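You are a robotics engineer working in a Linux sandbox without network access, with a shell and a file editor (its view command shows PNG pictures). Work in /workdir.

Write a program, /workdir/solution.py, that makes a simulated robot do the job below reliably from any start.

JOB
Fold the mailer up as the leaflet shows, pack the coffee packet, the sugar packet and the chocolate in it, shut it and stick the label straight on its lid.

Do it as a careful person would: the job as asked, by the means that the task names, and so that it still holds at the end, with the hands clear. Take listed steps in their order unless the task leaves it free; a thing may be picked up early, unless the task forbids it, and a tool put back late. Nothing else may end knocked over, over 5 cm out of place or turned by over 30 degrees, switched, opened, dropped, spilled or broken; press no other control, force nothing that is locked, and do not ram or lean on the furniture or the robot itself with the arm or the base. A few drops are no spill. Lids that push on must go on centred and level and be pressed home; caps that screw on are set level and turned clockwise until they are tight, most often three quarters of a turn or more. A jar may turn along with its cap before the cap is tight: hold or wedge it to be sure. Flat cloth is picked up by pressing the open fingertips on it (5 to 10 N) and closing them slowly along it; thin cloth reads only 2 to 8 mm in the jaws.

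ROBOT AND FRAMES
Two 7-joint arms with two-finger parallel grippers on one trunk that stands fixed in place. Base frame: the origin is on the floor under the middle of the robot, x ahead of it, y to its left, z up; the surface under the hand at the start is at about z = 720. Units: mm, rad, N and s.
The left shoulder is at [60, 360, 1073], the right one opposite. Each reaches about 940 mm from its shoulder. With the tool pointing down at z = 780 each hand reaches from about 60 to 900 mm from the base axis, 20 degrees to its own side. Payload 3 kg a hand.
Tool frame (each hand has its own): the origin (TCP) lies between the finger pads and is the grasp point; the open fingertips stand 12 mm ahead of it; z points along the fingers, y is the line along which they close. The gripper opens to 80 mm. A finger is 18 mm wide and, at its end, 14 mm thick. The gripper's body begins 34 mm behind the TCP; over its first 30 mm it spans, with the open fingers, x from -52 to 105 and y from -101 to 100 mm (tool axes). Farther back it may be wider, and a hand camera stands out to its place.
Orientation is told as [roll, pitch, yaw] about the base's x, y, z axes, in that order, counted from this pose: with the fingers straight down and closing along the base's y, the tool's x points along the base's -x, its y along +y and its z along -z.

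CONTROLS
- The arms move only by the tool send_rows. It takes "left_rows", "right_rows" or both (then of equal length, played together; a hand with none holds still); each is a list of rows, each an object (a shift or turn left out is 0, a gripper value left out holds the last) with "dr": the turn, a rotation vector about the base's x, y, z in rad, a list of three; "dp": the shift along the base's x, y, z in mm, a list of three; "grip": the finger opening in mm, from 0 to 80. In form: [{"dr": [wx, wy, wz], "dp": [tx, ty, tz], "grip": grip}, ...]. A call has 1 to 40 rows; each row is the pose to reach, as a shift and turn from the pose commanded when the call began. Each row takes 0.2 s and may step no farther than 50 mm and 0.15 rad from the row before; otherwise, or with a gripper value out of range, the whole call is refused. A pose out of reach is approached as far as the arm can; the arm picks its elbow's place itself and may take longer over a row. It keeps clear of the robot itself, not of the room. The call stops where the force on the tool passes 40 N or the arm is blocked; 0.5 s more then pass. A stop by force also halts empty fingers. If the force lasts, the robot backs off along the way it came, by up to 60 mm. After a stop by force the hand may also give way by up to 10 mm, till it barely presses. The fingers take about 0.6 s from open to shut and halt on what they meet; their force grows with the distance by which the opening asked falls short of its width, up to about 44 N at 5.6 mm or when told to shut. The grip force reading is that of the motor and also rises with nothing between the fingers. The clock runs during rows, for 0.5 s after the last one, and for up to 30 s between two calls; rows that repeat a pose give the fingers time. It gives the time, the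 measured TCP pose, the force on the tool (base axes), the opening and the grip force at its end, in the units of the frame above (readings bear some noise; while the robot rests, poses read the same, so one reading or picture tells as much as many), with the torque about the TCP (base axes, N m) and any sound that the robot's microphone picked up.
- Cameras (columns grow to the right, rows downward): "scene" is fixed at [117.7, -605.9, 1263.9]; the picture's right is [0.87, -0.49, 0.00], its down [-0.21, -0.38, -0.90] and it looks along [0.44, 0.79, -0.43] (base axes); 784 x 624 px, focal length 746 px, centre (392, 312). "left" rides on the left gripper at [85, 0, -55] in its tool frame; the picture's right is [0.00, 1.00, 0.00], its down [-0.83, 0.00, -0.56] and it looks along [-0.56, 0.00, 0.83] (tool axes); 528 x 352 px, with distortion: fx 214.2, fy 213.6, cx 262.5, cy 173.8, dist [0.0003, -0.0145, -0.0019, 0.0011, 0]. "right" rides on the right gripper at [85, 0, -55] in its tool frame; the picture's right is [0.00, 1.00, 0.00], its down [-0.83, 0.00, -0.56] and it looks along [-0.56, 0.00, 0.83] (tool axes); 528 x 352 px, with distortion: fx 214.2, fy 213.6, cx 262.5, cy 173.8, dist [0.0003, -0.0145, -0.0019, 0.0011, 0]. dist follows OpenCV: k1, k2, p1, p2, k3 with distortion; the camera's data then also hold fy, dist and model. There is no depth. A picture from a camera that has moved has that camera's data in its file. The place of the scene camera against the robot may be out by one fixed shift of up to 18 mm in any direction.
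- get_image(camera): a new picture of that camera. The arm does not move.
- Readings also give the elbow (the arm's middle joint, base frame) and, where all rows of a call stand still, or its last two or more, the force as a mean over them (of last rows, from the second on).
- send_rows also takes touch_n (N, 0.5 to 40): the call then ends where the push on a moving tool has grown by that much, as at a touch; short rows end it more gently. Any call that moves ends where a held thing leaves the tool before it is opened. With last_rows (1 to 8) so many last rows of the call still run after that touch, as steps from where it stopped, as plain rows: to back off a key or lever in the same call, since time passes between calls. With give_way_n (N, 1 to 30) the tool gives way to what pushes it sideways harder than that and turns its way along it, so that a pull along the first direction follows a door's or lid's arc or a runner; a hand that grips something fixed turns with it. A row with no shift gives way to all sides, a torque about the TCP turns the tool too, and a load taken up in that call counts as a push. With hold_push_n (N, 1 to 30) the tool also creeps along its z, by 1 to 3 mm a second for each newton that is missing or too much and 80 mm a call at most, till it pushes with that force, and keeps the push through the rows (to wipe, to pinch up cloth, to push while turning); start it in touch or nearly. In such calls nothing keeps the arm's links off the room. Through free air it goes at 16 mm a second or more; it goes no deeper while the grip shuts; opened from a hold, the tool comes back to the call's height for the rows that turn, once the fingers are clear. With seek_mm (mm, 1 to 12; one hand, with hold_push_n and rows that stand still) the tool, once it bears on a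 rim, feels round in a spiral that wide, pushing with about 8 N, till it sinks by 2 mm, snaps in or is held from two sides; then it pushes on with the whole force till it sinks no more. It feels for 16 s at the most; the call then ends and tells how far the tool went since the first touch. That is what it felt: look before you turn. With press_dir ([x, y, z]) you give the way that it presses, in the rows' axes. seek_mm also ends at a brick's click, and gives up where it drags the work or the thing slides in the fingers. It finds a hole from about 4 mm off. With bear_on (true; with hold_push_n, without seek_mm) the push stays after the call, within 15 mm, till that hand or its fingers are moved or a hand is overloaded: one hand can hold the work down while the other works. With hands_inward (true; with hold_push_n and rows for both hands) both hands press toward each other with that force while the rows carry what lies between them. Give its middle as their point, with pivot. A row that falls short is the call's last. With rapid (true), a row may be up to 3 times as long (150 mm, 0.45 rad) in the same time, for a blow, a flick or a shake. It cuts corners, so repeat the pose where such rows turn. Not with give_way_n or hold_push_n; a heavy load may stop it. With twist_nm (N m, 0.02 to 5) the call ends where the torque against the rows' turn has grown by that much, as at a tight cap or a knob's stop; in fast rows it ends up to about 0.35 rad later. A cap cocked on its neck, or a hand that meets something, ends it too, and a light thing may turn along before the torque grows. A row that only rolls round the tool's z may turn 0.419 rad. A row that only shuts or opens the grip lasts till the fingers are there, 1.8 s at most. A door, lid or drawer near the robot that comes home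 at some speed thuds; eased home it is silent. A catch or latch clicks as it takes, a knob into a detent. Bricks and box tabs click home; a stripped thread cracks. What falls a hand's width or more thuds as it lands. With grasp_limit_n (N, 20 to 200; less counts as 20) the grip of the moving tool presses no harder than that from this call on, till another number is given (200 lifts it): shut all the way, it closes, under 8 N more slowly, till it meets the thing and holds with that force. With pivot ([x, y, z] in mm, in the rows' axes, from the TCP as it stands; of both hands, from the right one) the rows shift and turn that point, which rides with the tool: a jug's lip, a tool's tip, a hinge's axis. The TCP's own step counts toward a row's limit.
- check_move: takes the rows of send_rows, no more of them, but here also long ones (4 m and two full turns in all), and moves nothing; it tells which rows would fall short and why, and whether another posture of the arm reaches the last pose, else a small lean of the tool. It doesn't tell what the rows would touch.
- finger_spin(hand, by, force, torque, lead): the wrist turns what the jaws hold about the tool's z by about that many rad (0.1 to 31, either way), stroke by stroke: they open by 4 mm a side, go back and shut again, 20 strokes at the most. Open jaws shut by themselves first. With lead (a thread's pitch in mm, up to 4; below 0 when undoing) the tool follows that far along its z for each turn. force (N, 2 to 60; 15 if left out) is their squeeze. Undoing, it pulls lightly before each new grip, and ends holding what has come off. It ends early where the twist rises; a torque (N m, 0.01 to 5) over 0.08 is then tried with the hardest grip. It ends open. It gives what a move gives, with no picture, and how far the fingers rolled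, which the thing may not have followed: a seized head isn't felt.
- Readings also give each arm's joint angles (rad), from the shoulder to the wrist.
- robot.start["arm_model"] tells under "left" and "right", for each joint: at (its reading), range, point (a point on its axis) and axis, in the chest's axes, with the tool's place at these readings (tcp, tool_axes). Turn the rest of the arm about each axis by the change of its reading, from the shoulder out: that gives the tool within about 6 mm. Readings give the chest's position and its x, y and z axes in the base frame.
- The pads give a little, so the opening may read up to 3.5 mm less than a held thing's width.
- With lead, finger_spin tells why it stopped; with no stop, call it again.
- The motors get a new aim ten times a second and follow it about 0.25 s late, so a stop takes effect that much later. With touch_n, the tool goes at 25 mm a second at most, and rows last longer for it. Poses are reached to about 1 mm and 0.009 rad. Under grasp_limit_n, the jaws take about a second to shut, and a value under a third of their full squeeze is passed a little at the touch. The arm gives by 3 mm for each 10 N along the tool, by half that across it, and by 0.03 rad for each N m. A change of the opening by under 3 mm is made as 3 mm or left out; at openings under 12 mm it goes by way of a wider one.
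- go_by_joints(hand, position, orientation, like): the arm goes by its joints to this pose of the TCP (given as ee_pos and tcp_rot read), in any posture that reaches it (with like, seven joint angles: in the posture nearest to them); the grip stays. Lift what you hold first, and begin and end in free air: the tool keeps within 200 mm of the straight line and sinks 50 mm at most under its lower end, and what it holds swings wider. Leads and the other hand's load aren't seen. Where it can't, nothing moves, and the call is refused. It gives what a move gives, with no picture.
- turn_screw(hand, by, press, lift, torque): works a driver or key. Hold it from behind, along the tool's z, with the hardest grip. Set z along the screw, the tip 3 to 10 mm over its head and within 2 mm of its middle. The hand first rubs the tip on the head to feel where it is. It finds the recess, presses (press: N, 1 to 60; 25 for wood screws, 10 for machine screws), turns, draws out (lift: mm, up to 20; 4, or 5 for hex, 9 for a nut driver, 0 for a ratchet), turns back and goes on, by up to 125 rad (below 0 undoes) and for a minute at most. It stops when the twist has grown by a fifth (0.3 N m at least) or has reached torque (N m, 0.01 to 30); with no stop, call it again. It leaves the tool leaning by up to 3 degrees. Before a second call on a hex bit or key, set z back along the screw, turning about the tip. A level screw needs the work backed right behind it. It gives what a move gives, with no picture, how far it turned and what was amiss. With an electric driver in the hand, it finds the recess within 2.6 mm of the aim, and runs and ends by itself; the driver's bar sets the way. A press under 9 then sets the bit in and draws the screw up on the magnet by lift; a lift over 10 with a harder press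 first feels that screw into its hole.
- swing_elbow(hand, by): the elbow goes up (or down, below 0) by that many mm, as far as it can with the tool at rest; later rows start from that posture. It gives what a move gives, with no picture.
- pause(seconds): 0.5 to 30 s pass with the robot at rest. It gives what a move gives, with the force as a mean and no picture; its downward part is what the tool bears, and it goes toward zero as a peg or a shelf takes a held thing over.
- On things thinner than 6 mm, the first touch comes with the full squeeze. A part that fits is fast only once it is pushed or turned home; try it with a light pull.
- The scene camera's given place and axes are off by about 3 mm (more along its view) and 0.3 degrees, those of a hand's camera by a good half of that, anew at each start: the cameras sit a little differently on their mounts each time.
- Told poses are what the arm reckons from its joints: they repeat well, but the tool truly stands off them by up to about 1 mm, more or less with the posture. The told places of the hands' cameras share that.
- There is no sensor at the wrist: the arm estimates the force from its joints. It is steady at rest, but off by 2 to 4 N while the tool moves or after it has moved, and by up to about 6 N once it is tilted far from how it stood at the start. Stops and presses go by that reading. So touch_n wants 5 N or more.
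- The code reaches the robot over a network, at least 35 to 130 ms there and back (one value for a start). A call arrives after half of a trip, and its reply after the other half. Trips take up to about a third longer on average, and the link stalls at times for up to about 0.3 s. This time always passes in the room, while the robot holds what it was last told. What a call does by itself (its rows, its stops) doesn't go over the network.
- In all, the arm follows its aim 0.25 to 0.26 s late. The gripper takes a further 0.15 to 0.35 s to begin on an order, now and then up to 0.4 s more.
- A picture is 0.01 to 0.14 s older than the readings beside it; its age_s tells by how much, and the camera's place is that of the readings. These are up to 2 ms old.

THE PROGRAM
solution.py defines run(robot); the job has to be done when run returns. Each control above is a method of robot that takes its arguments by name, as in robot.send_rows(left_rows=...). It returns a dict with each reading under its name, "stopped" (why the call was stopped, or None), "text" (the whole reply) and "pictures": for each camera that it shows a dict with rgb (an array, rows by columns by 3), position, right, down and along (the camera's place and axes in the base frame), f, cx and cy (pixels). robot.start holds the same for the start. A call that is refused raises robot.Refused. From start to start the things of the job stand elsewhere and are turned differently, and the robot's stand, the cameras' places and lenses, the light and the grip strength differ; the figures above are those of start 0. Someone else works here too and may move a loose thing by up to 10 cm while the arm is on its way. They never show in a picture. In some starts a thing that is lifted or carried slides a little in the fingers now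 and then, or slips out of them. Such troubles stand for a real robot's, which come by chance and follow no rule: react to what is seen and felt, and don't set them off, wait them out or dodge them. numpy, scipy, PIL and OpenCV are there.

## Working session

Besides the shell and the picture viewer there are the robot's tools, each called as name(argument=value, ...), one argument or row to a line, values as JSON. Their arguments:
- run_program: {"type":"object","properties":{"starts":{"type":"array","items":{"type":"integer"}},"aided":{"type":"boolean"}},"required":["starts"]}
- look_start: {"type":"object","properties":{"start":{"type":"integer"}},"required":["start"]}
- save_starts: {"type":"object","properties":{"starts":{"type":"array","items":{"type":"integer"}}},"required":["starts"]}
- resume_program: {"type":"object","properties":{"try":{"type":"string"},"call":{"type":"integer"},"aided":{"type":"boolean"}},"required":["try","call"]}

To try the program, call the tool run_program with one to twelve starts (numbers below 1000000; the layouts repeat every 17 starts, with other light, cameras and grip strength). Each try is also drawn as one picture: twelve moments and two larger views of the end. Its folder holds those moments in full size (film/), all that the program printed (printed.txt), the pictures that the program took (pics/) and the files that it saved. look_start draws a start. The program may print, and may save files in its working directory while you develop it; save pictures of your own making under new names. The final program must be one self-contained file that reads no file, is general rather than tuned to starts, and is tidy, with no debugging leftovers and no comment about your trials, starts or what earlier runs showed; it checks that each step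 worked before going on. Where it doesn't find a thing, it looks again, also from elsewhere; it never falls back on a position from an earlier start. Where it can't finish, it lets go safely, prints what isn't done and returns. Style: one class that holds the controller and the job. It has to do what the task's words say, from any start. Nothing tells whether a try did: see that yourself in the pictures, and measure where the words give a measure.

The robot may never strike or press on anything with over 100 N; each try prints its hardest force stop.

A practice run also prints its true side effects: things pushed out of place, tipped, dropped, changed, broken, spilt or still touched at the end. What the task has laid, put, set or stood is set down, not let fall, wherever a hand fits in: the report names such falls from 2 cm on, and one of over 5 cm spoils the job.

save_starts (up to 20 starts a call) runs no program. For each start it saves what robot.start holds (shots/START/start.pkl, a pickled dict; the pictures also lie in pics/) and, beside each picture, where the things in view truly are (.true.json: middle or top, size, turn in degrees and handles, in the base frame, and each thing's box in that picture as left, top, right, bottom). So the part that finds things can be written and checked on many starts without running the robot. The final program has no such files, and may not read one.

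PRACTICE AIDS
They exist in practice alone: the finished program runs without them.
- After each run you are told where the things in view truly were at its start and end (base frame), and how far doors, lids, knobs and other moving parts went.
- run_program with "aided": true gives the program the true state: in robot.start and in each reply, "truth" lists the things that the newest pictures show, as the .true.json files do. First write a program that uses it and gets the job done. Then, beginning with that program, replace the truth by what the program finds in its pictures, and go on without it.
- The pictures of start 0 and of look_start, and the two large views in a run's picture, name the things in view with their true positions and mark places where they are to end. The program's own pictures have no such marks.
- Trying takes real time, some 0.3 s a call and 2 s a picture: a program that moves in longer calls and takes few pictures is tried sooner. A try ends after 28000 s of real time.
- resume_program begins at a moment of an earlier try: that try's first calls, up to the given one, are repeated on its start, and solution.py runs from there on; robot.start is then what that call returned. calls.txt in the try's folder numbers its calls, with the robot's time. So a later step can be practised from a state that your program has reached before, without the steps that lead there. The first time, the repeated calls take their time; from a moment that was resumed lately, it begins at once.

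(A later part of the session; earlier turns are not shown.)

run_program(
  starts=[17,18,19,21,23,25,26,28,29,30,32,33],
  aided=true,
)

```text
start 17: the program ran to its end; ended at 1101 s after 570 calls; force stops 0; side effects: none; picture: runs/104_start17/film.png
truly, at the start (base frame, mm): mailer middle [459.0, 109.0, 721.0], turned -54.0 degrees; coffee packet middle [476.0, 484.0, 738.0], turned -85.0 degrees; mailer inside top [462.0, 111.0, 723.0], turned -54.0 degrees; sugar packet middle [564.0, 487.0, 737.0], turned -90.0 degrees; chocolate middle [652.0, 490.0, 736.0], turned -86.0 degrees; label middle [600.0, -202.0, 795.0], turned -71.0 degrees; mailer right outer wall middle [543.0, -9.0, 721.0], turned to 0.0 degrees (shut 90.0, open 0.0); mailer front wall middle [373.0, 48.0, 721.0], turned to 0.0 degrees (shut 90.0, open 0.0); mailer right front ear middle [454.0, -62.0, 721.0], turned to -0.0 degrees (shut 90.0, open 0.0); order board middle [571.0, 487.0, 735.0], turned -88.0 degrees; mailer right wall top middle [567.0, -41.0, 721.0], turned to 0.0 degrees (shut 90.0, open 0.0); mailer back wall middle [544.0, 171.0, 721.0], turned to -0.0 degrees (shut 90.0, open 0.0); mailer right back ear middle [623.0, 59.0, 721.0], turned to 0.0 degrees (shut 90.0, open 0.0); mailer right inner wall middle [590.0, -73.0, 721.0], turned to 0.0 degrees (shut 90.0, open 0.0); mailer left lid wing middle [557.0, 333.0, 721.0], turned to 0.0 degrees (shut 90.0, open 0.0); mailer left back ear middle [464.0, 281.0, 721.0], turned to 0.0 degrees (shut 90.0, open 0.0)
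truly, at the end (base frame, mm): label middle [456.0, -12.0, 794.0], turned -89.0 degrees; mailer right wall top middle [459.0, -100.0, 795.0], turned to 81.0 degrees (shut 90.0, open 0.0); mailer left wall top middle [455.0, 110.0, 795.0], turned to 80.5 degrees (shut 90.0, open 0.0); mailer right lid wing middle [459.0, -92.0, 764.0], turned to 89.2 degrees (shut 90.0, open 0.0); mailer left lid wing middle [456.0, 102.0, 765.0], turned to 89.2 degrees (shut 90.0, open 0.0); mailer right outer wall middle [459.0, -103.0, 758.0], turned to 89.7 degrees (shut 90.0, open 0.0); mailer left outer wall middle [455.0, 113.0, 758.0], turned to 89.7 degrees (shut 90.0, open 0.0); mailer right inner wall middle [458.0, -96.0, 760.0], turned to 98.3 degrees (shut 90.0, open 0.0); mailer left inner wall middle [455.0, 106.0, 760.0], turned to 98.9 degrees (shut 90.0, open 0.0); mailer lid middle [458.0, 5.0, 792.0], turned to 91.4 degrees (shut 90.0, open 0.0); label feeder middle [625.0, -193.0, 757.0], turned -71.0 degrees; mailer front wall middle [387.0, 4.0, 758.0], turned to 89.3 degrees (shut 90.0, open 0.0); mailer back wall middle [525.0, 6.0, 758.0], turned to 90.6 degrees (shut 90.0, open 0.0); corn mill crank middle [510.0, -579.0, 905.0], turned to -0.0 degrees (shut 0.0, open 360.0); order board middle [571.0, 487.0, 735.0], turned -88.0 degrees
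truly, parts that move: mailer right outer wall turns from 90 (shut) to 0 (open) degrees: 0 at the start, 0 to 90.3 on the way, 89.7 at the end; mailer front wall turns from 90 (shut) to 0 (open) degrees: 0 at the start, -5.5 to 90.4 on the way, 89.3 at the end; mailer right front ear turns from 90 (shut) to 0 (open) degrees: -0 at the start, -0 to 143.4 on the way, 89.6 at the end; mailer right wall top turns from 90 (shut) to 0 (open) degrees: 0 at the start, -0.1 to 99.8 on the way, 81 at the end; mailer back wall turns from 90 (shut) to 0 (open) degrees: -0 at the start, -1.4 to 152.3 on the way, 90.6 at the end; mailer right back ear turns from 90 (shut) to 0 (open) degrees: 0 at the start, -45.4 to 150.4 on the way, 89.6 at the end; mailer right inner wall turns from 90 (shut) to 0 (open) degrees: 0 at the start, -0.1 to 105 on the way, 98.3 at the end; mailer left lid wing turns from 90 (shut) to 0 (open) degrees: 0 at the start, -93.9 to 143.5 on the way, 89.2 at the end
   RESUME c326 stopped in row 3 (right hand): the held thing left the tool; the comma
 side_wall_is_l c339 [435 133 -94] e[-0.5  0.2  0.1] q0.54 ROW=90 RWT=75(81) RIW=105(99)
   SHORT right  row 2 (row 2: joint 5 at its end (1 is at the shoulder); short by 4.0 mm and 0.0 rad) peel_label:1435
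DONE

start 18: the program ran to its end; ended at 1170 s after 598 calls; force stops 1, the hardest at 40 N; side effects: parcel label is still touched; picture: runs/104_start18/film.png
truly, at the start (base frame, mm): mailer middle [502.0, -48.0, 721.0], turned -85.0 degrees; coffee packet middle [771.0, 347.0, 738.0], turned 82.0 degrees; mailer inside top [506.0, -48.0, 723.0], turned -85.0 degrees; sugar packet middle [685.0, 363.0, 737.0], turned 77.0 degrees; chocolate middle [599.0, 380.0, 736.0], turned 81.0 degrees; label middle [669.0, -373.0, 795.0], turned -108.0 degrees; mailer right back ear middle [617.0, -176.0, 721.0], turned to 0.0 degrees (shut 90.0, open 0.0); mailer right outer wall middle [514.0, -193.0, 721.0], turned to 0.0 degrees (shut 90.0, open 0.0); mailer right wall top middle [517.0, -233.0, 721.0], turned to 0.0 degrees (shut 90.0, open 0.0); mailer back wall middle [607.0, -40.0, 721.0], turned to -0.0 degrees (shut 90.0, open 0.0); mailer right lid wing middle [722.0, -156.0, 721.0], turned to 0.0 degrees (shut 90.0, open 0.0); mailer right inner wall middle [520.0, -272.0, 721.0], turned to 0.0 degrees (shut 90.0, open 0.0); mailer lid middle [711.0, -31.0, 721.0], turned to 0.0 degrees (shut 90.0, open 0.0); mailer right front ear middle [409.0, -193.0, 721.0], turned to -0.0 degrees (shut 90.0, open 0.0); label feeder middle [694.0, -381.0, 757.0], turned -108.0 degrees; mailer left inner wall middle [484.0, 175.0, 721.0], turned to 0.0 degrees (shut 90.0, open 0.0)
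truly, at the end (base frame, mm): label middle [412.0, -209.0, 964.0], turned -90.0 degrees; mailer left wall top middle [462.0, 105.0, 795.0], turned to 79.9 degrees (shut 90.0, open 0.0); mailer right wall top middle [465.0, -106.0, 795.0], turned to 81.8 degrees (shut 90.0, open 0.0); mailer left lid wing middle [462.0, 97.0, 765.0], turned to 89.2 degrees (shut 90.0, open 0.0); mailer left outer wall middle [462.0, 108.0, 758.0], turned to 89.7 degrees (shut 90.0, open 0.0); mailer right lid wing middle [465.0, -98.0, 765.0], turned to 89.2 degrees (shut 90.0, open 0.0); mailer left inner wall middle [462.0, 101.0, 760.0], turned to 99.5 degrees (shut 90.0, open 0.0); mailer right outer wall middle [465.0, -109.0, 758.0], turned to 89.7 degrees (shut 90.0, open 0.0); mailer right inner wall middle [465.0, -102.0, 759.0], turned to 97.6 degrees (shut 90.0, open 0.0); mailer lid middle [463.0, -1.0, 793.0], turned to 90.6 degrees (shut 90.0, open 0.0); mailer front wall middle [394.0, -1.0, 758.0], turned to 89.3 degrees (shut 90.0, open 0.0); mailer back wall middle [532.0, 0.0, 758.0], turned to 91.0 degrees (shut 90.0, open 0.0); label feeder middle [694.0, -381.0, 757.0], turned -108.0 degrees; order board middle [678.0, 365.0, 735.0], turned 79.0 degrees
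truly, parts that move: mailer right back ear turns from 90 (shut) to 0 (open) degrees: 0 at the start, -45.2 to 151.3 on the way, 89.6 at the end; mailer right outer wall turns from 90 (shut) to 0 (open) degrees: 0 at the start, 0 to 90.3 on the way, 89.7 at the end; mailer right wall top turns from 90 (shut) to 0 (open) degrees: 0 at the start, -0.2 to 99.3 on the way, 81.8 at the end; mailer back wall turns from 90 (shut) to 0 (open) degrees: -0 at the start, -1.3 to 152.2 on the way, 91 at the end; mailer right lid wing turns from 90 (shut) to 0 (open) degrees: 0 at the start, -95.1 to 147.6 on the way, 89.2 at the end; mailer right inner wall turns from 90 (shut) to 0 (open) degrees: 0 at the start, -0.1 to 111.7 on the way, 97.6 at the end; mailer lid turns from 90 (shut) to 0 (open) degrees: 0 at the start, -5.4 to 90.7 on the way, 90.6 at the end; mailer right front ear turns from 90 (shut) to 0 (open) degrees: -0 at the start, -0 to 143.6 on the way, 89.6 at the end
   RESUME c63 stopped in row 19 (right hand): the force on the tool passed its limit
 side_wall_is_l c394 [479 -13 -89] e[-1.   9.   0.3] q0.76 back=92(89) LOW=97(90) LIW=109(100)
  CHECK c557 label_on_lid ()
  TROUBLE c567 the label is not to be seen [('lay_label', 1442), ('peel_label', 1434), ('home_in', 928), ('find', 1598), ('find', 923)]
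  CHECK c575 label_on_lid ()
  TROUBLE c585 the label is not to be seen [('lay_label', 1442), ('peel_label', 1434), ('home_in', 928), ('find', 1598), ('find', 923)]
  CHECK c593 label_on_lid ()
FAIL #10 the label is not to be seen [('stick_label', 1466), ('attempt', 1618), ('attempt', 867)]

start 19: the program ran to its end; ended at 1144 s after 578 calls; force stops 0; side effects: none; picture: runs/104_start19/film.png
truly, at the start (base frame, mm): mailer middle [490.0, 108.0, 721.0], turned -69.0 degrees; coffee packet middle [599.0, 443.0, 738.0], turned -77.0 degrees; mailer inside top [494.0, 109.0, 723.0], turned -69.0 degrees; sugar packet middle [686.0, 458.0, 737.0], turned -82.0 degrees; chocolate middle [773.0, 472.0, 736.0], turned -78.0 degrees; label middle [659.0, -241.0, 795.0], turned -92.0 degrees; mailer right wall top middle [557.0, -65.0, 721.0], turned to 0.0 degrees (shut 90.0, open 0.0); mailer right outer wall middle [542.0, -28.0, 721.0], turned to 0.0 degrees (shut 90.0, open 0.0); mailer right inner wall middle [571.0, -101.0, 721.0], turned to 0.0 degrees (shut 90.0, open 0.0); mailer right front ear middle [442.0, -57.0, 721.0], turned to -0.0 degrees (shut 90.0, open 0.0); mailer right back ear middle [637.0, 18.0, 721.0], turned to 0.0 degrees (shut 90.0, open 0.0); mailer left inner wall middle [409.0, 317.0, 721.0], turned to 0.0 degrees (shut 90.0, open 0.0); mailer left wall top middle [423.0, 280.0, 721.0], turned to 0.0 degrees (shut 90.0, open 0.0); label feeder middle [685.0, -242.0, 757.0], turned -92.0 degrees; mailer left back ear middle [538.0, 272.0, 721.0], turned to 0.0 degrees (shut 90.0, open 0.0); mailer front wall middle [392.0, 70.0, 721.0], turned to 0.0 degrees (shut 90.0, open 0.0)
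truly, at the end (base frame, mm): label middle [453.0, -20.0, 794.0], turned -91.0 degrees; mailer left wall top middle [456.0, 103.0, 795.0], turned to 79.0 degrees (shut 90.0, open 0.0); mailer right wall top middle [452.0, -107.0, 795.0], turned to 79.8 degrees (shut 90.0, open 0.0); mailer left lid wing middle [457.0, 96.0, 765.0], turned to 89.2 degrees (shut 90.0, open 0.0); mailer right lid wing middle [452.0, -99.0, 764.0], turned to 89.2 degrees (shut 90.0, open 0.0); mailer left outer wall middle [456.0, 107.0, 758.0], turned to 89.7 degrees (shut 90.0, open 0.0); mailer right outer wall middle [452.0, -110.0, 758.0], turned to 89.7 degrees (shut 90.0, open 0.0); mailer left inner wall middle [456.0, 100.0, 760.0], turned to 100.3 degrees (shut 90.0, open 0.0); mailer right inner wall middle [452.0, -103.0, 760.0], turned to 99.5 degrees (shut 90.0, open 0.0); mailer lid middle [454.0, -2.0, 792.0], turned to 91.1 degrees (shut 90.0, open 0.0); mailer front wall middle [385.0, 0.0, 758.0], turned to 89.3 degrees (shut 90.0, open 0.0); mailer back wall middle [522.0, -3.0, 758.0], turned to 90.9 degrees (shut 90.0, open 0.0); label feeder middle [685.0, -242.0, 757.0], turned -92.0 degrees; corn mill crank middle [560.0, -629.0, 905.0], turned to -0.0 degrees (shut 0.0, open 360.0); order board middle [693.0, 459.0, 735.0], turned -80.0 degrees
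truly, parts that move: mailer right wall top turns from 90 (shut) to 0 (open) degrees: 0 at the start, -0.2 to 99.7 on the way, 79.8 at the end; mailer right outer wall turns from 90 (shut) to 0 (open) degrees: 0 at the start, 0 to 90.3 on the way, 89.7 at the end; mailer right inner wall turns from 90 (shut) to 0 (open) degrees: 0 at the start, -0.1 to 117.4 on the way, 99.5 at the end; mailer right front ear turns from 90 (shut) to 0 (open) degrees: -0 at the start, -0 to 144 on the way, 89.6 at the end; mailer right back ear turns from 90 (shut) to 0 (open) degrees: 0 at the start, -38.4 to 151.3 on the way, 89.6 at the end; mailer left inner wall turns from 90 (shut) to 0 (open) degrees: 0 at the start, 0 to 116.3 on the way, 100.3 at the end; mailer left wall top turns from 90 (shut) to 0 (open) degrees: 0 at the start, 0 to 99.4 on the way, 79 at the end; mailer left back ear turns from 90 (shut) to 0 (open) degrees: 0 at the start, -38.4 to 151.7 on the way, 89.6 at the end
   RESUME c323 stopped in row 3 (right hand): the held thing left the tool; the comma
   HANDGAP 4 fold_tuck:1381
   HANDGAP 4 fold_tuck:1383
DONE

start 21: the program ran to its end; ended at 156 s after 82 calls; force stops 0; side effects: none; picture: runs/104_start21/film.png
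truly, at the start (base frame, mm): mailer middle [374.0, -87.0, 721.0], turned -97.0 degrees; coffee packet middle [441.0, 300.0, 738.0], turned -96.0 degrees; mailer inside top [377.0, -87.0, 723.0], turned -97.0 degrees; sugar packet middle [528.0, 286.0, 737.0], turned -101.0 degrees; chocolate middle [615.0, 272.0, 736.0], turned -97.0 degrees; label middle [495.0, -445.0, 795.0], turned -94.0 degrees; mailer right back ear middle [460.0, -235.0, 721.0], turned to 0.0 degrees (shut 90.0, open 0.0); mailer back wall middle [478.0, -99.0, 721.0], turned to -0.0 degrees (shut 90.0, open 0.0); mailer right lid wing middle [567.0, -236.0, 721.0], turned to 0.0 degrees (shut 90.0, open 0.0); mailer lid middle [581.0, -112.0, 721.0], turned to 0.0 degrees (shut 90.0, open 0.0); order board middle [535.0, 285.0, 735.0], turned -99.0 degrees; mailer right outer wall middle [356.0, -230.0, 721.0], turned to 0.0 degrees (shut 90.0, open 0.0); mailer left inner wall middle [401.0, 136.0, 721.0], turned to 0.0 degrees (shut 90.0, open 0.0); mailer right wall top middle [351.0, -270.0, 721.0], turned to 0.0 degrees (shut 90.0, open 0.0); mailer left wall top middle [396.0, 97.0, 721.0], turned to 0.0 degrees (shut 90.0, open 0.0); mailer right inner wall middle [346.0, -309.0, 721.0], turned to 0.0 degrees (shut 90.0, open 0.0)
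truly, at the end (base frame, mm): mailer middle [324.0, -55.0, 721.0], turned -93.0 degrees; coffee packet middle [441.0, 300.0, 738.0], turned -96.0 degrees; mailer inside top [328.0, -55.0, 723.0], turned -93.0 degrees; sugar packet middle [528.0, 286.0, 737.0], turned -101.0 degrees; chocolate middle [615.0, 272.0, 736.0], turned -97.0 degrees; label middle [495.0, -445.0, 795.0], turned -94.0 degrees; mailer back wall middle [417.0, -61.0, 749.0], turned to 48.6 degrees (shut 90.0, open 0.0); mailer right back ear middle [408.0, -197.0, 748.0], turned to -0.0 degrees (shut 90.0, open 0.0); mailer right lid wing middle [479.0, -189.0, 828.0], turned to 0.0 degrees (shut 90.0, open 0.0); mailer lid middle [485.0, -65.0, 827.0], turned to 0.6 degrees (shut 90.0, open 0.0); mailer right outer wall middle [316.0, -200.0, 722.0], turned to 0.4 degrees (shut 90.0, open 0.0); mailer right wall top middle [314.0, -240.0, 722.0], turned to 0.0 degrees (shut 90.0, open 0.0); mailer front wall middle [219.0, -49.0, 722.0], turned to 1.1 degrees (shut 90.0, open 0.0); mailer right front ear middle [212.0, -185.0, 723.0], turned to 1.0 degrees (shut 90.0, open 0.0); mailer right inner wall middle [311.0, -279.0, 722.0], turned to 0.0 degrees (shut 90.0, open 0.0); mailer left lid wing middle [491.0, 60.0, 830.0], turned to 6.9 degrees (shut 90.0, open 0.0)
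truly, parts that move: mailer right back ear turns from 90 (shut) to 0 (open) degrees: 0 at the start, 0 to 0 on the way, -0 at the end; mailer back wall turns from 90 (shut) to 0 (open) degrees: -0 at the start, -1.3 to 98.7 on the way, 48.6 at the end; mailer right lid wing turns from 90 (shut) to 0 (open) degrees: 0 at the start, 0 to 0 on the way, 0 at the end; mailer lid turns from 90 (shut) to 0 (open) degrees: 0 at the start, -0.1 to 6.1 on the way, 0.6 at the end; mailer right outer wall turns from 90 (shut) to 0 (open) degrees: 0 at the start, 0 to 0.6 on the way, 0.4 at the end; mailer left inner wall turns from 90 (shut) to 0 (open) degrees: 0 at the start, 0 to 0 on the way, -0 at the end; mailer right wall top turns from 90 (shut) to 0 (open) degrees: 0 at the start, 0 to 0.2 on the way, 0 at the end; mailer left wall top turns from 90 (shut) to 0 (open) degrees: 0 at the start, 0 to 0.1 on the way, 0.1 at the end
   SHORT right  row 3 (row 3: the arm would meet the robot's body; short by 8.0 mm and 0.035 rad) start_back_crease:1105
  TROUBLE c70 a pose is out of reach [('start_back_crease', 1105)]
   SHORT right  row 2 (row 2: the arm would meet the robot's body; short by 13.0 mm and 0.0 rad) back_off:849
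FAIL #1 a pose is out of reach [('raise_back', 1480), ('attempt', 1618), ('attempt', 863), ('back_off', 849)]
   SHORT right  row 1 (row 1: the arm would meet the robot's body; short by 13.0 mm and 0.0 rad) back_off:849
The right hand could not get clear: a pose is out of reach.

start 23: the program ran to its end; ended at 1307 s after 646 calls; force stops 0; side effects: none; picture: runs/104_start23/film.png
truly, at the start (base frame, mm): mailer middle [405.0, -47.0, 721.0], turned -94.0 degrees; coffee packet middle [448.0, 310.0, 738.0], turned -84.0 degrees; mailer inside top [409.0, -47.0, 723.0], turned -94.0 degrees; sugar packet middle [536.0, 315.0, 737.0], turned -89.0 degrees; chocolate middle [624.0, 319.0, 736.0], turned -85.0 degrees; label middle [581.0, -387.0, 795.0], turned -119.0 degrees; order board middle [543.0, 315.0, 735.0], turned -87.0 degrees; mailer right lid wing middle [606.0, -187.0, 721.0], turned to 0.0 degrees (shut 90.0, open 0.0); mailer right back ear middle [499.0, -190.0, 721.0], turned to 0.0 degrees (shut 90.0, open 0.0); mailer left inner wall middle [422.0, 177.0, 721.0], turned to 0.0 degrees (shut 90.0, open 0.0); mailer lid middle [614.0, -62.0, 721.0], turned to 0.0 degrees (shut 90.0, open 0.0); mailer back wall middle [511.0, -55.0, 721.0], turned to -0.0 degrees (shut 90.0, open 0.0); label feeder middle [604.0, -400.0, 757.0], turned -119.0 degrees; mailer tuck flap middle [714.0, -70.0, 721.0], turned to -0.0 degrees (shut 90.0, open 0.0); mailer left wall top middle [419.0, 138.0, 721.0], turned to 0.0 degrees (shut 90.0, open 0.0); mailer leaflet middle [877.0, -71.0, 853.0], turned -85.0 degrees
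truly, at the end (base frame, mm): label middle [456.0, -18.0, 794.0], turned -90.0 degrees; mailer left wall top middle [457.0, 106.0, 795.0], turned to 80.6 degrees (shut 90.0, open 0.0); mailer right wall top middle [457.0, -105.0, 795.0], turned to 81.1 degrees (shut 90.0, open 0.0); mailer right lid wing middle [457.0, -97.0, 764.0], turned to 89.2 degrees (shut 90.0, open 0.0); mailer left outer wall middle [457.0, 109.0, 758.0], turned to 89.7 degrees (shut 90.0, open 0.0); mailer right outer wall middle [457.0, -108.0, 758.0], turned to 89.7 degrees (shut 90.0, open 0.0); mailer left inner wall middle [457.0, 102.0, 760.0], turned to 98.7 degrees (shut 90.0, open 0.0); mailer right inner wall middle [457.0, -101.0, 760.0], turned to 98.2 degrees (shut 90.0, open 0.0); mailer lid middle [457.0, 1.0, 792.0], turned to 91.1 degrees (shut 90.0, open 0.0); order board middle [543.0, 315.0, 735.0], turned -87.0 degrees; mailer front wall middle [387.0, 1.0, 758.0], turned to 89.3 degrees (shut 90.0, open 0.0); mailer back wall middle [525.0, 1.0, 758.0], turned to 90.8 degrees (shut 90.0, open 0.0); label feeder middle [604.0, -400.0, 757.0], turned -119.0 degrees
truly, parts that move: mailer right lid wing turns from 90 (shut) to 0 (open) degrees: 0 at the start, -94 to 147.3 on the way, 89.2 at the end; mailer right back ear turns from 90 (shut) to 0 (open) degrees: 0 at the start, -53.3 to 152.3 on the way, 89.6 at the end; mailer left inner wall turns from 90 (shut) to 0 (open) degrees: 0 at the start, -0.1 to 113.9 on the way, 98.7 at the end; mailer lid turns from 90 (shut) to 0 (open) degrees: 0 at the start, -4.3 to 91.1 on the way, 91.1 at the end; mailer back wall turns from 90 (shut) to 0 (open) degrees: -0 at the start, -1.3 to 154.5 on the way, 90.8 at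 the end; mailer tuck flap turns from 90 (shut) to 0 (open) degrees: -0 at the start, -1.2 to 110.4 on the way, 88.7 at the end; mailer left wall top turns from 90 (shut) to 0 (open) degrees: 0 at the start, -0.2 to 99.4 on the way, 80.6 at the end; mailer right inner wall turns from 90 (shut) to 0 (open) degrees: 0 at the start, 0 to 109.1 on the way, 98.2 at the end
  TROUBLE c131 the blank slid under the hand [('raise_back_wall', 1124)]
 back_wall_stan c144 [354 -43 -64] e[-0.9 -0.7 -0.4] q0.58 back=67(63) lid=16(0) RBE=-5(-1)
  CHECK c144 back_wall_stands ()
DONE

start 25: the program ran to its end; ended at 1161 s after 597 calls; force stops 1, the hardest at 40 N; side effects: none; picture: runs/104_start25/film.png
truly, at the start (base frame, mm): mailer middle [511.0, -18.0, 721.0], turned -105.0 degrees; coffee packet middle [611.0, 332.0, 738.0], turned -80.0 degrees; mailer inside top [515.0, -19.0, 723.0], turned -105.0 degrees; sugar packet middle [699.0, 343.0, 737.0], turned -85.0 degrees; chocolate middle [786.0, 354.0, 736.0], turned -81.0 degrees; label middle [672.0, -367.0, 795.0], turned -84.0 degrees; mailer right back ear middle [578.0, -176.0, 721.0], turned to 0.0 degrees (shut 90.0, open 0.0); mailer right outer wall middle [475.0, -158.0, 721.0], turned to 0.0 degrees (shut 90.0, open 0.0); mailer right wall top middle [465.0, -197.0, 721.0], turned to 0.0 degrees (shut 90.0, open 0.0); mailer back wall middle [614.0, -44.0, 721.0], turned to -0.0 degrees (shut 90.0, open 0.0); mailer right lid wing middle [684.0, -191.0, 721.0], turned to 0.0 degrees (shut 90.0, open 0.0); mailer right inner wall middle [455.0, -235.0, 721.0], turned to 0.0 degrees (shut 90.0, open 0.0); mailer lid middle [714.0, -70.0, 721.0], turned to 0.0 degrees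 (shut 90.0, open 0.0); mailer right front ear middle [376.0, -123.0, 721.0], turned to -0.0 degrees (shut 90.0, open 0.0); label feeder middle [698.0, -364.0, 757.0], turned -84.0 degrees; mailer front wall middle [410.0, 9.0, 721.0], turned to 0.0 degrees (shut 90.0, open 0.0)
truly, at the end (base frame, mm): label middle [458.0, -22.0, 794.0], turned -91.0 degrees; mailer left wall top middle [456.0, 103.0, 795.0], turned to 79.3 degrees (shut 90.0, open 0.0); mailer right wall top middle [455.0, -107.0, 795.0], turned to 79.4 degrees (shut 90.0, open 0.0); mailer left lid wing middle [457.0, 95.0, 765.0], turned to 89.2 degrees (shut 90.0, open 0.0); mailer left outer wall middle [456.0, 106.0, 758.0], turned to 89.7 degrees (shut 90.0, open 0.0); mailer right lid wing middle [456.0, -99.0, 764.0], turned to 89.2 degrees (shut 90.0, open 0.0); mailer left inner wall middle [456.0, 99.0, 760.0], turned to 100.0 degrees (shut 90.0, open 0.0); mailer right outer wall middle [455.0, -111.0, 758.0], turned to 89.7 degrees (shut 90.0, open 0.0); mailer right inner wall middle [455.0, -103.0, 760.0], turned to 99.9 degrees (shut 90.0, open 0.0); mailer lid middle [456.0, -2.0, 792.0], turned to 91.2 degrees (shut 90.0, open 0.0); mailer back wall middle [524.0, -2.0, 758.0], turned to 90.7 degrees (shut 90.0, open 0.0); mailer front wall middle [386.0, -2.0, 758.0], turned to 89.3 degrees (shut 90.0, open 0.0); label feeder middle [698.0, -364.0, 757.0], turned -84.0 degrees; order board middle [706.0, 344.0, 735.0], turned -83.0 degrees
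truly, parts that move: mailer right back ear turns from 90 (shut) to 0 (open) degrees: 0 at the start, -47.9 to 151.8 on the way, 89.6 at the end; mailer right outer wall turns from 90 (shut) to 0 (open) degrees: 0 at the start, 0 to 90.3 on the way, 89.7 at the end; mailer right wall top turns from 90 (shut) to 0 (open) degrees: 0 at the start, -0.1 to 99.6 on the way, 79.4 at the end; mailer back wall turns from 90 (shut) to 0 (open) degrees: -0 at the start, -1.3 to 153 on the way, 90.7 at the end; mailer right lid wing turns from 90 (shut) to 0 (open) degrees: 0 at the start, -95.3 to 146.5 on the way, 89.2 at the end; mailer right inner wall turns from 90 (shut) to 0 (open) degrees: 0 at the start, 0 to 118.6 on the way, 99.9 at the end; mailer lid turns from 90 (shut) to 0 (open) degrees: 0 at the start, -5.6 to 91.2 on the way, 91.2 at the end; mailer right front ear turns from 90 (shut) to 0 (open) degrees: -0 at the start, -0 to 144.6 on the way, 89.6 at the end
   RESUME c93 stopped in row 8 (right hand): the force on the tool passed its limit 
   RESUME c334 stopped in row 3 (right hand): the held thing left the tool; the comma
 side_wall_is_l c412 [487 -18 -89] e[-0.1  9.3  0.2] q0.72 LOW=98 LIW=109
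   HANDGAP 4 steady:1052
 lay_label c564 [453   4 -92] e[ 0.1  6.5 -1.1] q0.88 
DONE

start 26: the program ran to its end; ended at 361 s after 189 calls; force stops 3, the hardest at 61 N; side effects: none; picture: runs/104_start26/film.png
truly, at the start (base frame, mm): mailer middle [429.0, -23.0, 721.0], turned -80.0 degrees; coffee packet middle [645.0, 465.0, 738.0], turned -177.0 degrees; mailer inside top [433.0, -22.0, 723.0], turned -80.0 degrees; sugar packet middle [645.0, 377.0, 737.0], turned 178.0 degrees; chocolate middle [644.0, 289.0, 736.0], turned -178.0 degrees; label middle [591.0, -372.0, 795.0], turned -94.0 degrees; mailer right outer wall middle [455.0, -166.0, 721.0], turned to 0.0 degrees (shut 90.0, open 0.0); mailer right back ear middle [556.0, -139.0, 721.0], turned to 0.0 degrees (shut 90.0, open 0.0); mailer right wall top middle [462.0, -205.0, 721.0], turned to 0.0 degrees (shut 90.0, open 0.0); mailer right inner wall middle [468.0, -244.0, 721.0], turned to 0.0 degrees (shut 90.0, open 0.0); mailer right front ear middle [351.0, -175.0, 721.0], turned to -0.0 degrees (shut 90.0, open 0.0); order board middle [645.0, 370.0, 735.0], turned 180.0 degrees; mailer back wall middle [533.0, -5.0, 721.0], turned to -0.0 degrees (shut 90.0, open 0.0); mailer right lid wing middle [658.0, -109.0, 721.0], turned to 0.0 degrees (shut 90.0, open 0.0); mailer front wall middle [326.0, -41.0, 721.0], turned to 0.0 degrees (shut 90.0, open 0.0); label feeder middle [617.0, -374.0, 757.0], turned -94.0 degrees
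truly, at the end (base frame, mm): mailer middle [392.0, -62.0, 722.0], turned -92.0 degrees; coffee packet middle [645.0, 465.0, 738.0], turned -177.0 degrees; mailer inside top [396.0, -62.0, 723.0], turned -92.0 degrees; sugar packet middle [645.0, 377.0, 737.0], turned 178.0 degrees; chocolate middle [644.0, 289.0, 736.0], turned -178.0 degrees; label middle [591.0, -372.0, 795.0], turned -94.0 degrees; mailer right lid wing middle [558.0, -191.0, 821.0], turned to 0.0 degrees (shut 90.0, open 0.0); mailer left lid wing middle [563.0, 58.0, 823.0], turned to 7.1 degrees (shut 90.0, open 0.0); mailer right back ear middle [482.0, -201.0, 746.0], turned to 0.0 degrees (shut 90.0, open 0.0); mailer left back ear middle [490.0, 72.0, 747.0], turned to 1.0 degrees (shut 90.0, open 0.0); mailer left inner wall middle [399.0, 162.0, 722.0], turned to -0.0 degrees (shut 90.0, open 0.0); mailer right inner wall middle [386.0, -286.0, 722.0], turned to 0.2 degrees (shut 90.0, open 0.0); mailer left wall top middle [397.0, 123.0, 722.0], turned to 0.2 degrees (shut 90.0, open 0.0); mailer right wall top middle [387.0, -247.0, 722.0], turned to 0.2 degrees (shut 90.0, open 0.0); mailer left outer wall middle [396.0, 83.0, 722.0], turned to -0.0 degrees (shut 90.0, open 0.0); mailer right outer wall middle [388.0, -207.0, 721.0], turned to -0.0 degrees (shut 90.0, open 0.0)
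truly, parts that move: mailer right outer wall turns from 90 (shut) to 0 (open) degrees: 0 at the start, 0 to 2.2 on the way, -0 at the end; mailer right back ear turns from 90 (shut) to 0 (open) degrees: 0 at the start, 0 to 0 on the way, 0 at the end; mailer right wall top turns from 90 (shut) to 0 (open) degrees: 0 at the start, 0 to 0.3 on the way, 0.2 at the end; mailer right inner wall turns from 90 (shut) to 0 (open) degrees: 0 at the start, 0 to 0.2 on the way, 0.2 at the end; mailer right front ear turns from 90 (shut) to 0 (open) degrees: -0 at the start, -0 to 3.3 on the way, 0.9 at the end; mailer back wall turns from 90 (shut) to 0 (open) degrees: -0 at the start, -1.4 to 96.8 on the way, 44.6 at the end; mailer right lid wing turns from 90 (shut) to 0 (open) degrees: 0 at the start, 0 to 0 on the way, 0 at the end; mailer front wall turns from 90 (shut) to 0 (open) degrees: 0 at the start, -5.4 to 0 on the way, 0 at the end
   LEANT c65 right wrist  o 4 N start_back_crease:1102
  TROUBLE c97 stopped in row 4 (right hand): the force on the tool passed its limit at 61 N (the readings are from after the [('raise_back_wall', 1114), ('drag', 1001)]
  CHECK c116 back_wall_stands ()
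  TROUBLE c131 stopped in row 4 (right hand): the force on the tool passed its limit at 43 N (the readings are from after the [('raise_back_wall', 1114), ('drag', 1001)]
  CHECK c150 back_wall_stands ()
  TROUBLE c165 stopped in row 3 (right hand): the force on the tool passed its limit at 42 N (the readings are from after the [('raise_back_wall', 1114), ('drag', 1001)]
  CHECK c184 back_wall_stands ()
FAIL #1 stopped in row 3 (right hand): the force on the tool passed its limit at 42 N (the readings are from after the stop); the commanded pose is now the me [('raise_back', 1481), ('attempt', 1618), ('attempt', 867)]

start 28: the program ran to its end; ended at 1169 s after 595 calls; force stops 0; side effects: none; picture: runs/104_start28/film.png
truly, at the start (base frame, mm): mailer middle [468.0, 56.0, 721.0], turned -100.0 degrees; coffee packet middle [670.0, 275.0, 738.0], turned -5.0 degrees; mailer inside top [472.0, 56.0, 723.0], turned -100.0 degrees; sugar packet middle [682.0, 362.0, 737.0], turned -10.0 degrees; chocolate middle [693.0, 449.0, 736.0], turned -6.0 degrees; label middle [662.0, -340.0, 795.0], turned -117.0 degrees; mailer right outer wall middle [443.0, -86.0, 721.0], turned to 0.0 degrees (shut 90.0, open 0.0); mailer right back ear middle [547.0, -96.0, 721.0], turned to 0.0 degrees (shut 90.0, open 0.0); mailer right wall top middle [436.0, -126.0, 721.0], turned to 0.0 degrees (shut 90.0, open 0.0); mailer back wall middle [572.0, 38.0, 721.0], turned to -0.0 degrees (shut 90.0, open 0.0); mailer right inner wall middle [429.0, -164.0, 721.0], turned to 0.0 degrees (shut 90.0, open 0.0); mailer right front ear middle [342.0, -60.0, 721.0], turned to -0.0 degrees (shut 90.0, open 0.0); mailer left inner wall middle [507.0,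 277.0, 721.0], turned to 0.0 degrees (shut 90.0, open 0.0); mailer front wall middle [365.0, 75.0, 721.0], turned to 0.0 degrees (shut 90.0, open 0.0); order board middle [682.0, 369.0, 735.0], turned -8.0 degrees; mailer left wall top middle [501.0, 238.0, 721.0], turned to 0.0 degrees (shut 90.0, open 0.0)
truly, at the end (base frame, mm): label middle [405.0, -206.0, 962.0], turned -90.0 degrees; mailer left wall top middle [455.0, 107.0, 795.0], turned to 80.5 degrees (shut 90.0, open 0.0); mailer right wall top middle [458.0, -103.0, 795.0], turned to 80.3 degrees (shut 90.0, open 0.0); mailer left lid wing middle [455.0, 99.0, 765.0], turned to 89.2 degrees (shut 90.0, open 0.0); mailer right lid wing middle [458.0, -96.0, 765.0], turned to 89.2 degrees (shut 90.0, open 0.0); mailer left outer wall middle [455.0, 110.0, 758.0], turned to 89.7 degrees (shut 90.0, open 0.0); mailer right outer wall middle [458.0, -107.0, 758.0], turned to 89.7 degrees (shut 90.0, open 0.0); mailer left inner wall middle [455.0, 103.0, 760.0], turned to 98.9 degrees (shut 90.0, open 0.0); mailer right inner wall middle [458.0, -100.0, 760.0], turned to 99.0 degrees (shut 90.0, open 0.0); mailer lid middle [456.0, 2.0, 792.0], turned to 90.7 degrees (shut 90.0, open 0.0); mailer front wall middle [387.0, 1.0, 758.0], turned to 89.3 degrees (shut 90.0, open 0.0); mailer back wall middle [524.0, 3.0, 758.0], turned to 91.0 degrees (shut 90.0, open 0.0); label feeder middle [686.0, -351.0, 757.0], turned -117.0 degrees; order board middle [682.0, 369.0, 735.0], turned -8.0 degrees
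truly, parts that move: mailer right outer wall turns from 90 (shut) to 0 (open) degrees: 0 at the start, 0 to 90.4 on the way, 89.7 at the end; mailer right back ear turns from 90 (shut) to 0 (open) degrees: 0 at the start, -46.2 to 153.6 on the way, 89.6 at the end; mailer right wall top turns from 90 (shut) to 0 (open) degrees: 0 at the start, -0.1 to 99.6 on the way, 80.3 at the end; mailer back wall turns from 90 (shut) to 0 (open) degrees: -0 at the start, -1.4 to 152.4 on the way, 91 at the end; mailer right inner wall turns from 90 (shut) to 0 (open) degrees: 0 at the start, 0 to 110.4 on the way, 99 at the end; mailer right front ear turns from 90 (shut) to 0 (open) degrees: -0 at the start, -0 to 144.8 on the way, 89.6 at the end; mailer left inner wall turns from 90 (shut) to 0 (open) degrees: 0 at the start, 0 to 109.7 on the way, 98.9 at the end; mailer front wall turns from 90 (shut) to 0 (open) degrees: 0 at the start, -5.6 to 90.2 on the way, 89.3 at the end
   RESUME c311 stopped in row 3 (right hand): the held thing left the tool; the comma
  TROUBLE c435 stopped in row 3 (left hand): the held thing left the tool; the commanded pose is now the measured one [('put_in_box', 1337), ('pick_up', 1333)]
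  CHECK c443 is_packed ('chocolate',)
  CHECK c553 label_on_lid ()
  TROUBLE c563 the label is not to be seen [('lay_label', 1442), ('peel_label', 1434), ('home_in', 928), ('find', 1598), ('find', 923)]
  CHECK c571 label_on_lid ()
  TROUBLE c581 the label is not to be seen [('lay_label', 1442), ('peel_label', 1434), ('home_in', 928), ('find', 1598), ('find', 923)]
  CHECK c589 label_on_lid ()
FAIL #10 the label is not to be seen [('stick_label', 1466), ('attempt', 1618), ('attempt', 867)]

start 29: the program ran to its end; ended at 1117 s after 585 calls; force stops 1, the hardest at 40 N; side effects: parcel label is still touched; picture: runs/104_start29/film.png
truly, at the start (base frame, mm): mailer middle [410.0, 99.0, 721.0], turned -85.0 degrees; coffee packet middle [499.0, 544.0, 738.0], turned -99.0 degrees; mailer inside top [414.0, 100.0, 723.0], turned -85.0 degrees; sugar packet middle [586.0, 527.0, 737.0], turned -104.0 degrees; chocolate middle [672.0, 509.0, 736.0], turned -100.0 degrees; label middle [606.0, -206.0, 795.0], turned -65.0 degrees; mailer right back ear middle [526.0, -27.0, 721.0], turned to 0.0 degrees (shut 90.0, open 0.0); mailer back wall middle [515.0, 109.0, 721.0], turned to -0.0 degrees (shut 90.0, open 0.0); mailer right lid wing middle [631.0, -5.0, 721.0], turned to 0.0 degrees (shut 90.0, open 0.0); mailer lid middle [618.0, 119.0, 721.0], turned to -0.0 degrees (shut 90.0, open 0.0); mailer right outer wall middle [423.0, -45.0, 721.0], turned to 0.0 degrees (shut 90.0, open 0.0); mailer right wall top middle [427.0, -85.0, 721.0], turned to 0.0 degrees (shut 90.0, open 0.0); mailer right inner wall middle [431.0, -124.0, 721.0], turned to 0.0 degrees (shut 90.0, open 0.0); mailer tuck flap middle [718.0, 129.0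, 721.0], turned to -0.0 degrees (shut 90.0, open 0.0); label feeder middle [630.0, -195.0, 757.0], turned -65.0 degrees; mailer left inner wall middle [389.0, 322.0, 721.0], turned to 0.0 degrees (shut 90.0, open 0.0)
truly, at the end (base frame, mm): label middle [407.0, -207.0, 962.0], turned -90.0 degrees; mailer right wall top middle [463.0, -106.0, 795.0], turned to 80.6 degrees (shut 90.0, open 0.0); mailer left wall top middle [457.0, 104.0, 794.0], turned to 92.8 degrees (shut 90.0, open 0.0); mailer right lid wing middle [463.0, -98.0, 765.0], turned to 89.2 degrees (shut 90.0, open 0.0); mailer left lid wing middle [458.0, 96.0, 765.0], turned to 89.2 degrees (shut 90.0, open 0.0); mailer right outer wall middle [464.0, -110.0, 758.0], turned to 89.7 degrees (shut 90.0, open 0.0); mailer left outer wall middle [457.0, 107.0, 758.0], turned to 89.6 degrees (shut 90.0, open 0.0); mailer right inner wall middle [463.0, -103.0, 760.0], turned to 98.8 degrees (shut 90.0, open 0.0); mailer left inner wall middle [457.0, 100.0, 758.0], turned to 86.7 degrees (shut 90.0, open 0.0); mailer lid middle [461.0, -1.0, 793.0], turned to 90.6 degrees (shut 90.0, open 0.0); label feeder middle [630.0, -195.0, 757.0], turned -65.0 degrees; mailer front wall middle [391.0, -3.0, 758.0], turned to 89.3 degrees (shut 90.0, open 0.0); mailer back wall middle [529.0, 1.0, 758.0], turned to 91.0 degrees (shut 90.0, open 0.0); corn mill crank middle [510.0, -579.0, 905.0], turned to -0.0 degrees (shut 0.0, open 360.0); order board middle [592.0, 525.0, 735.0], turned -102.0 degrees
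truly, parts that move: mailer right back ear turns from 90 (shut) to 0 (open) degrees: 0 at the start, -47.3 to 153.2 on the way, 89.6 at the end; mailer back wall turns from 90 (shut) to 0 (open) degrees: -0 at the start, -1.3 to 152.6 on the way, 91 at the end; mailer right lid wing turns from 90 (shut) to 0 (open) degrees: 0 at the start, -96.4 to 145.2 on the way, 89.2 at the end; mailer lid turns from 90 (shut) to 0 (open) degrees: -0 at the start, -5.1 to 90.6 on the way, 90.6 at the end; mailer right outer wall turns from 90 (shut) to 0 (open) degrees: 0 at the start, 0 to 90.3 on the way, 89.7 at the end; mailer right wall top turns from 90 (shut) to 0 (open) degrees: 0 at the start, -0.1 to 99.6 on the way, 80.6 at the end; mailer right inner wall turns from 90 (shut) to 0 (open) degrees: 0 at the start, -0.1 to 106.3 on the way, 98.8 at the end; mailer tuck flap turns from 90 (shut) to 0 (open) degrees: -0 at the start, -1.3 to 111.1 on the way, 89.1 at the end
   RESUME c59 stopped in row 19 (right hand): the force on the tool passed its limit
   RESUME c292 stopped in row 3 (right hand): the held thing left the tool; the comma
  CHECK c543 label_on_lid ()
  TROUBLE c553 the label is not to be seen [('lay_label', 1442), ('peel_label', 1434), ('home_in', 928), ('find', 1598), ('find', 923)]
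  CHECK c561 label_on_lid ()
  TROUBLE c571 the label is not to be seen [('lay_label', 1442), ('peel_label', 1434), ('home_in', 928), ('find', 1598), ('find', 923)]
  CHECK c579 label_on_lid ()
FAIL #10 the label is not to be seen [('stick_label', 1466), ('attempt', 1618), ('attempt', 867)]

start 30: the program ran to its end; ended at 1180 s after 627 calls; force stops 1, the hardest at 48 N; side effects: parcel label is still touched; picture: runs/104_start30/film.png
truly, at the start (base frame, mm): mailer middle [437.0, 31.0, 721.0], turned -98.0 degrees; coffee packet middle [730.0, 400.0, 738.0], turned 61.0 degrees; mailer inside top [441.0, 30.0, 723.0], turned -98.0 degrees; sugar packet middle [656.0, 447.0, 737.0], turned 56.0 degrees; chocolate middle [582.0, 494.0, 736.0], turned 60.0 degrees; label middle [584.0, -307.0, 795.0], turned -103.0 degrees; mailer right back ear middle [522.0, -118.0, 721.0], turned to 0.0 degrees (shut 90.0, open 0.0); mailer right lid wing middle [629.0, -120.0, 721.0], turned to 0.0 degrees (shut 90.0, open 0.0); mailer back wall middle [541.0, 17.0, 721.0], turned to -0.0 degrees (shut 90.0, open 0.0); mailer right outer wall middle [418.0, -113.0, 721.0], turned to 0.0 degrees (shut 90.0, open 0.0); mailer lid middle [644.0, 3.0, 721.0], turned to 0.0 degrees (shut 90.0, open 0.0); mailer right wall top middle [413.0, -152.0, 721.0], turned to 0.0 degrees (shut 90.0, open 0.0); mailer right inner wall middle [407.0, -191.0, 721.0], turned to 0.0 degrees (shut 90.0, open 0.0); mailer left inner wall middle [466.0, 253.0, 721.0], turned to 0.0 degrees (shut 90.0, open 0.0); label feeder middle [610.0, -312.0, 757.0], turned -103.0 degrees; mailer left wall top middle [461.0, 214.0, 721.0], turned to 0.0 degrees (shut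 90.0, open 0.0)
truly, at the end (base frame, mm): label middle [409.0, -210.0, 963.0], turned -90.0 degrees; mailer left wall top middle [461.0, 104.0, 795.0], turned to 80.3 degrees (shut 90.0, open 0.0); mailer right wall top middle [462.0, -106.0, 795.0], turned to 80.6 degrees (shut 90.0, open 0.0); mailer left lid wing middle [461.0, 96.0, 765.0], turned to 89.2 degrees (shut 90.0, open 0.0); mailer left outer wall middle [461.0, 108.0, 758.0], turned to 89.7 degrees (shut 90.0, open 0.0); mailer right outer wall middle [462.0, -109.0, 758.0], turned to 89.7 degrees (shut 90.0, open 0.0); mailer left inner wall middle [461.0, 100.0, 760.0], turned to 99.1 degrees (shut 90.0, open 0.0); mailer right inner wall middle [462.0, -102.0, 760.0], turned to 98.7 degrees (shut 90.0, open 0.0); mailer lid middle [462.0, -1.0, 792.0], turned to 90.9 degrees (shut 90.0, open 0.0); label feeder middle [610.0, -312.0, 757.0], turned -103.0 degrees; mailer front wall middle [392.0, -1.0, 758.0], turned to 89.3 degrees (shut 90.0, open 0.0); mailer back wall middle [530.0, -1.0, 758.0], turned to 91.0 degrees (shut 90.0, open 0.0); order board middle [650.0, 451.0, 735.0], turned 58.0 degrees; corn mill crank middle [510.0, -629.0, 905.0], turned to -0.0 degrees (shut 0.0, open 360.0)
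truly, parts that move: mailer right back ear turns from 90 (shut) to 0 (open) degrees: 0 at the start, -36.9 to 150.7 on the way, 89.6 at the end; mailer right lid wing turns from 90 (shut) to 0 (open) degrees: 0 at the start, -97.3 to 146.2 on the way, 89.2 at the end; mailer back wall turns from 90 (shut) to 0 (open) degrees: -0 at the start, -1.3 to 150.2 on the way, 91 at the end; mailer right outer wall turns from 90 (shut) to 0 (open) degrees: 0 at the start, 0 to 90.3 on the way, 89.7 at the end; mailer lid turns from 90 (shut) to 0 (open) degrees: 0 at the start, -5 to 91 on the way, 90.9 at the end; mailer right wall top turns from 90 (shut) to 0 (open) degrees: 0 at the start, -0.3 to 99.7 on the way, 80.6 at the end; mailer right inner wall turns from 90 (shut) to 0 (open) degrees: 0 at the start, -0.2 to 108.5 on the way, 98.7 at the end; mailer left inner wall turns from 90 (shut) to 0 (open) degrees: 0 at the start, -0.1 to 112.8 on the way, 99.1 at the end
   RESUME c89 stopped in row 19 (right hand): the force on the tool passed its limit
  CHECK c586 label_on_lid ()
  TROUBLE c596 the label is not to be seen [('lay_label', 1442), ('peel_label', 1434), ('home_in', 928), ('find', 1598), ('find', 923)]
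  CHECK c604 label_on_lid ()
  TROUBLE c614 the label is not to be seen [('lay_label', 1442), ('peel_label', 1434), ('home_in', 928), ('find', 1598), ('find', 923)]
  CHECK c622 label_on_lid ()
FAIL #10 the label is not to be seen [('stick_label', 1466), ('attempt', 1618), ('attempt', 867)]

start 32: the program ran to its end; ended at 1118 s after 577 calls; force stops 0; side effects: none; picture: runs/104_start32/film.png
truly, at the start (base frame, mm): mailer middle [400.0, 102.0, 721.0], turned -84.0 degrees; coffee packet middle [452.0, 454.0, 738.0], turned -87.0 degrees; mailer inside top [404.0, 102.0, 723.0], turned -84.0 degrees; sugar packet middle [540.0, 454.0, 737.0], turned -92.0 degrees; chocolate middle [628.0, 454.0, 736.0], turned -88.0 degrees; label middle [581.0, -236.0, 795.0], turned -92.0 degrees; mailer right lid wing middle [623.0, 0.0, 721.0], turned to 0.0 degrees (shut 90.0, open 0.0); mailer leaflet middle [882.0, 87.0, 853.0], turned -90.0 degrees; mailer right back ear middle [518.0, -23.0, 721.0], turned to 0.0 degrees (shut 90.0, open 0.0); mailer lid middle [608.0, 124.0, 721.0], turned to 0.0 degrees (shut 90.0, open 0.0); mailer tuck flap middle [708.0, 135.0, 721.0], turned to -0.0 degrees (shut 90.0, open 0.0); mailer left inner wall middle [376.0, 324.0, 721.0], turned to 0.0 degrees (shut 90.0, open 0.0); order board middle [547.0, 454.0, 735.0], turned -90.0 degrees; mailer left wall top middle [380.0, 285.0, 721.0], turned to 0.0 degrees (shut 90.0, open 0.0); label feeder middle [607.0, -237.0, 757.0], turned -92.0 degrees; mailer left back ear middle [489.0, 248.0, 721.0], turned to 0.0 degrees (shut 90.0, open 0.0)
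truly, at the end (base frame, mm): label middle [455.0, -16.0, 794.0], turned -90.0 degrees; mailer right wall top middle [457.0, -101.0, 795.0], turned to 80.2 degrees (shut 90.0, open 0.0); mailer left wall top middle [455.0, 109.0, 795.0], turned to 80.8 degrees (shut 90.0, open 0.0); mailer left lid wing middle [456.0, 102.0, 765.0], turned to 89.2 degrees (shut 90.0, open 0.0); mailer right outer wall middle [457.0, -104.0, 758.0], turned to 89.7 degrees (shut 90.0, open 0.0); mailer left outer wall middle [455.0, 113.0, 758.0], turned to 89.7 degrees (shut 90.0, open 0.0); mailer right inner wall middle [457.0, -97.0, 760.0], turned to 99.1 degrees (shut 90.0, open 0.0); mailer left inner wall middle [455.0, 106.0, 760.0], turned to 98.6 degrees (shut 90.0, open 0.0); label feeder middle [607.0, -237.0, 757.0], turned -92.0 degrees; mailer lid middle [457.0, 4.0, 792.0], turned to 91.4 degrees (shut 90.0, open 0.0); mailer front wall middle [387.0, 4.0, 758.0], turned to 89.3 degrees (shut 90.0, open 0.0); mailer back wall middle [525.0, 5.0, 758.0], turned to 90.6 degrees (shut 90.0, open 0.0); order board middle [547.0, 454.0, 735.0], turned -90.0 degrees; corn mill crank middle [460.0, -629.0, 905.0], turned to -0.0 degrees (shut 0.0, open 360.0)
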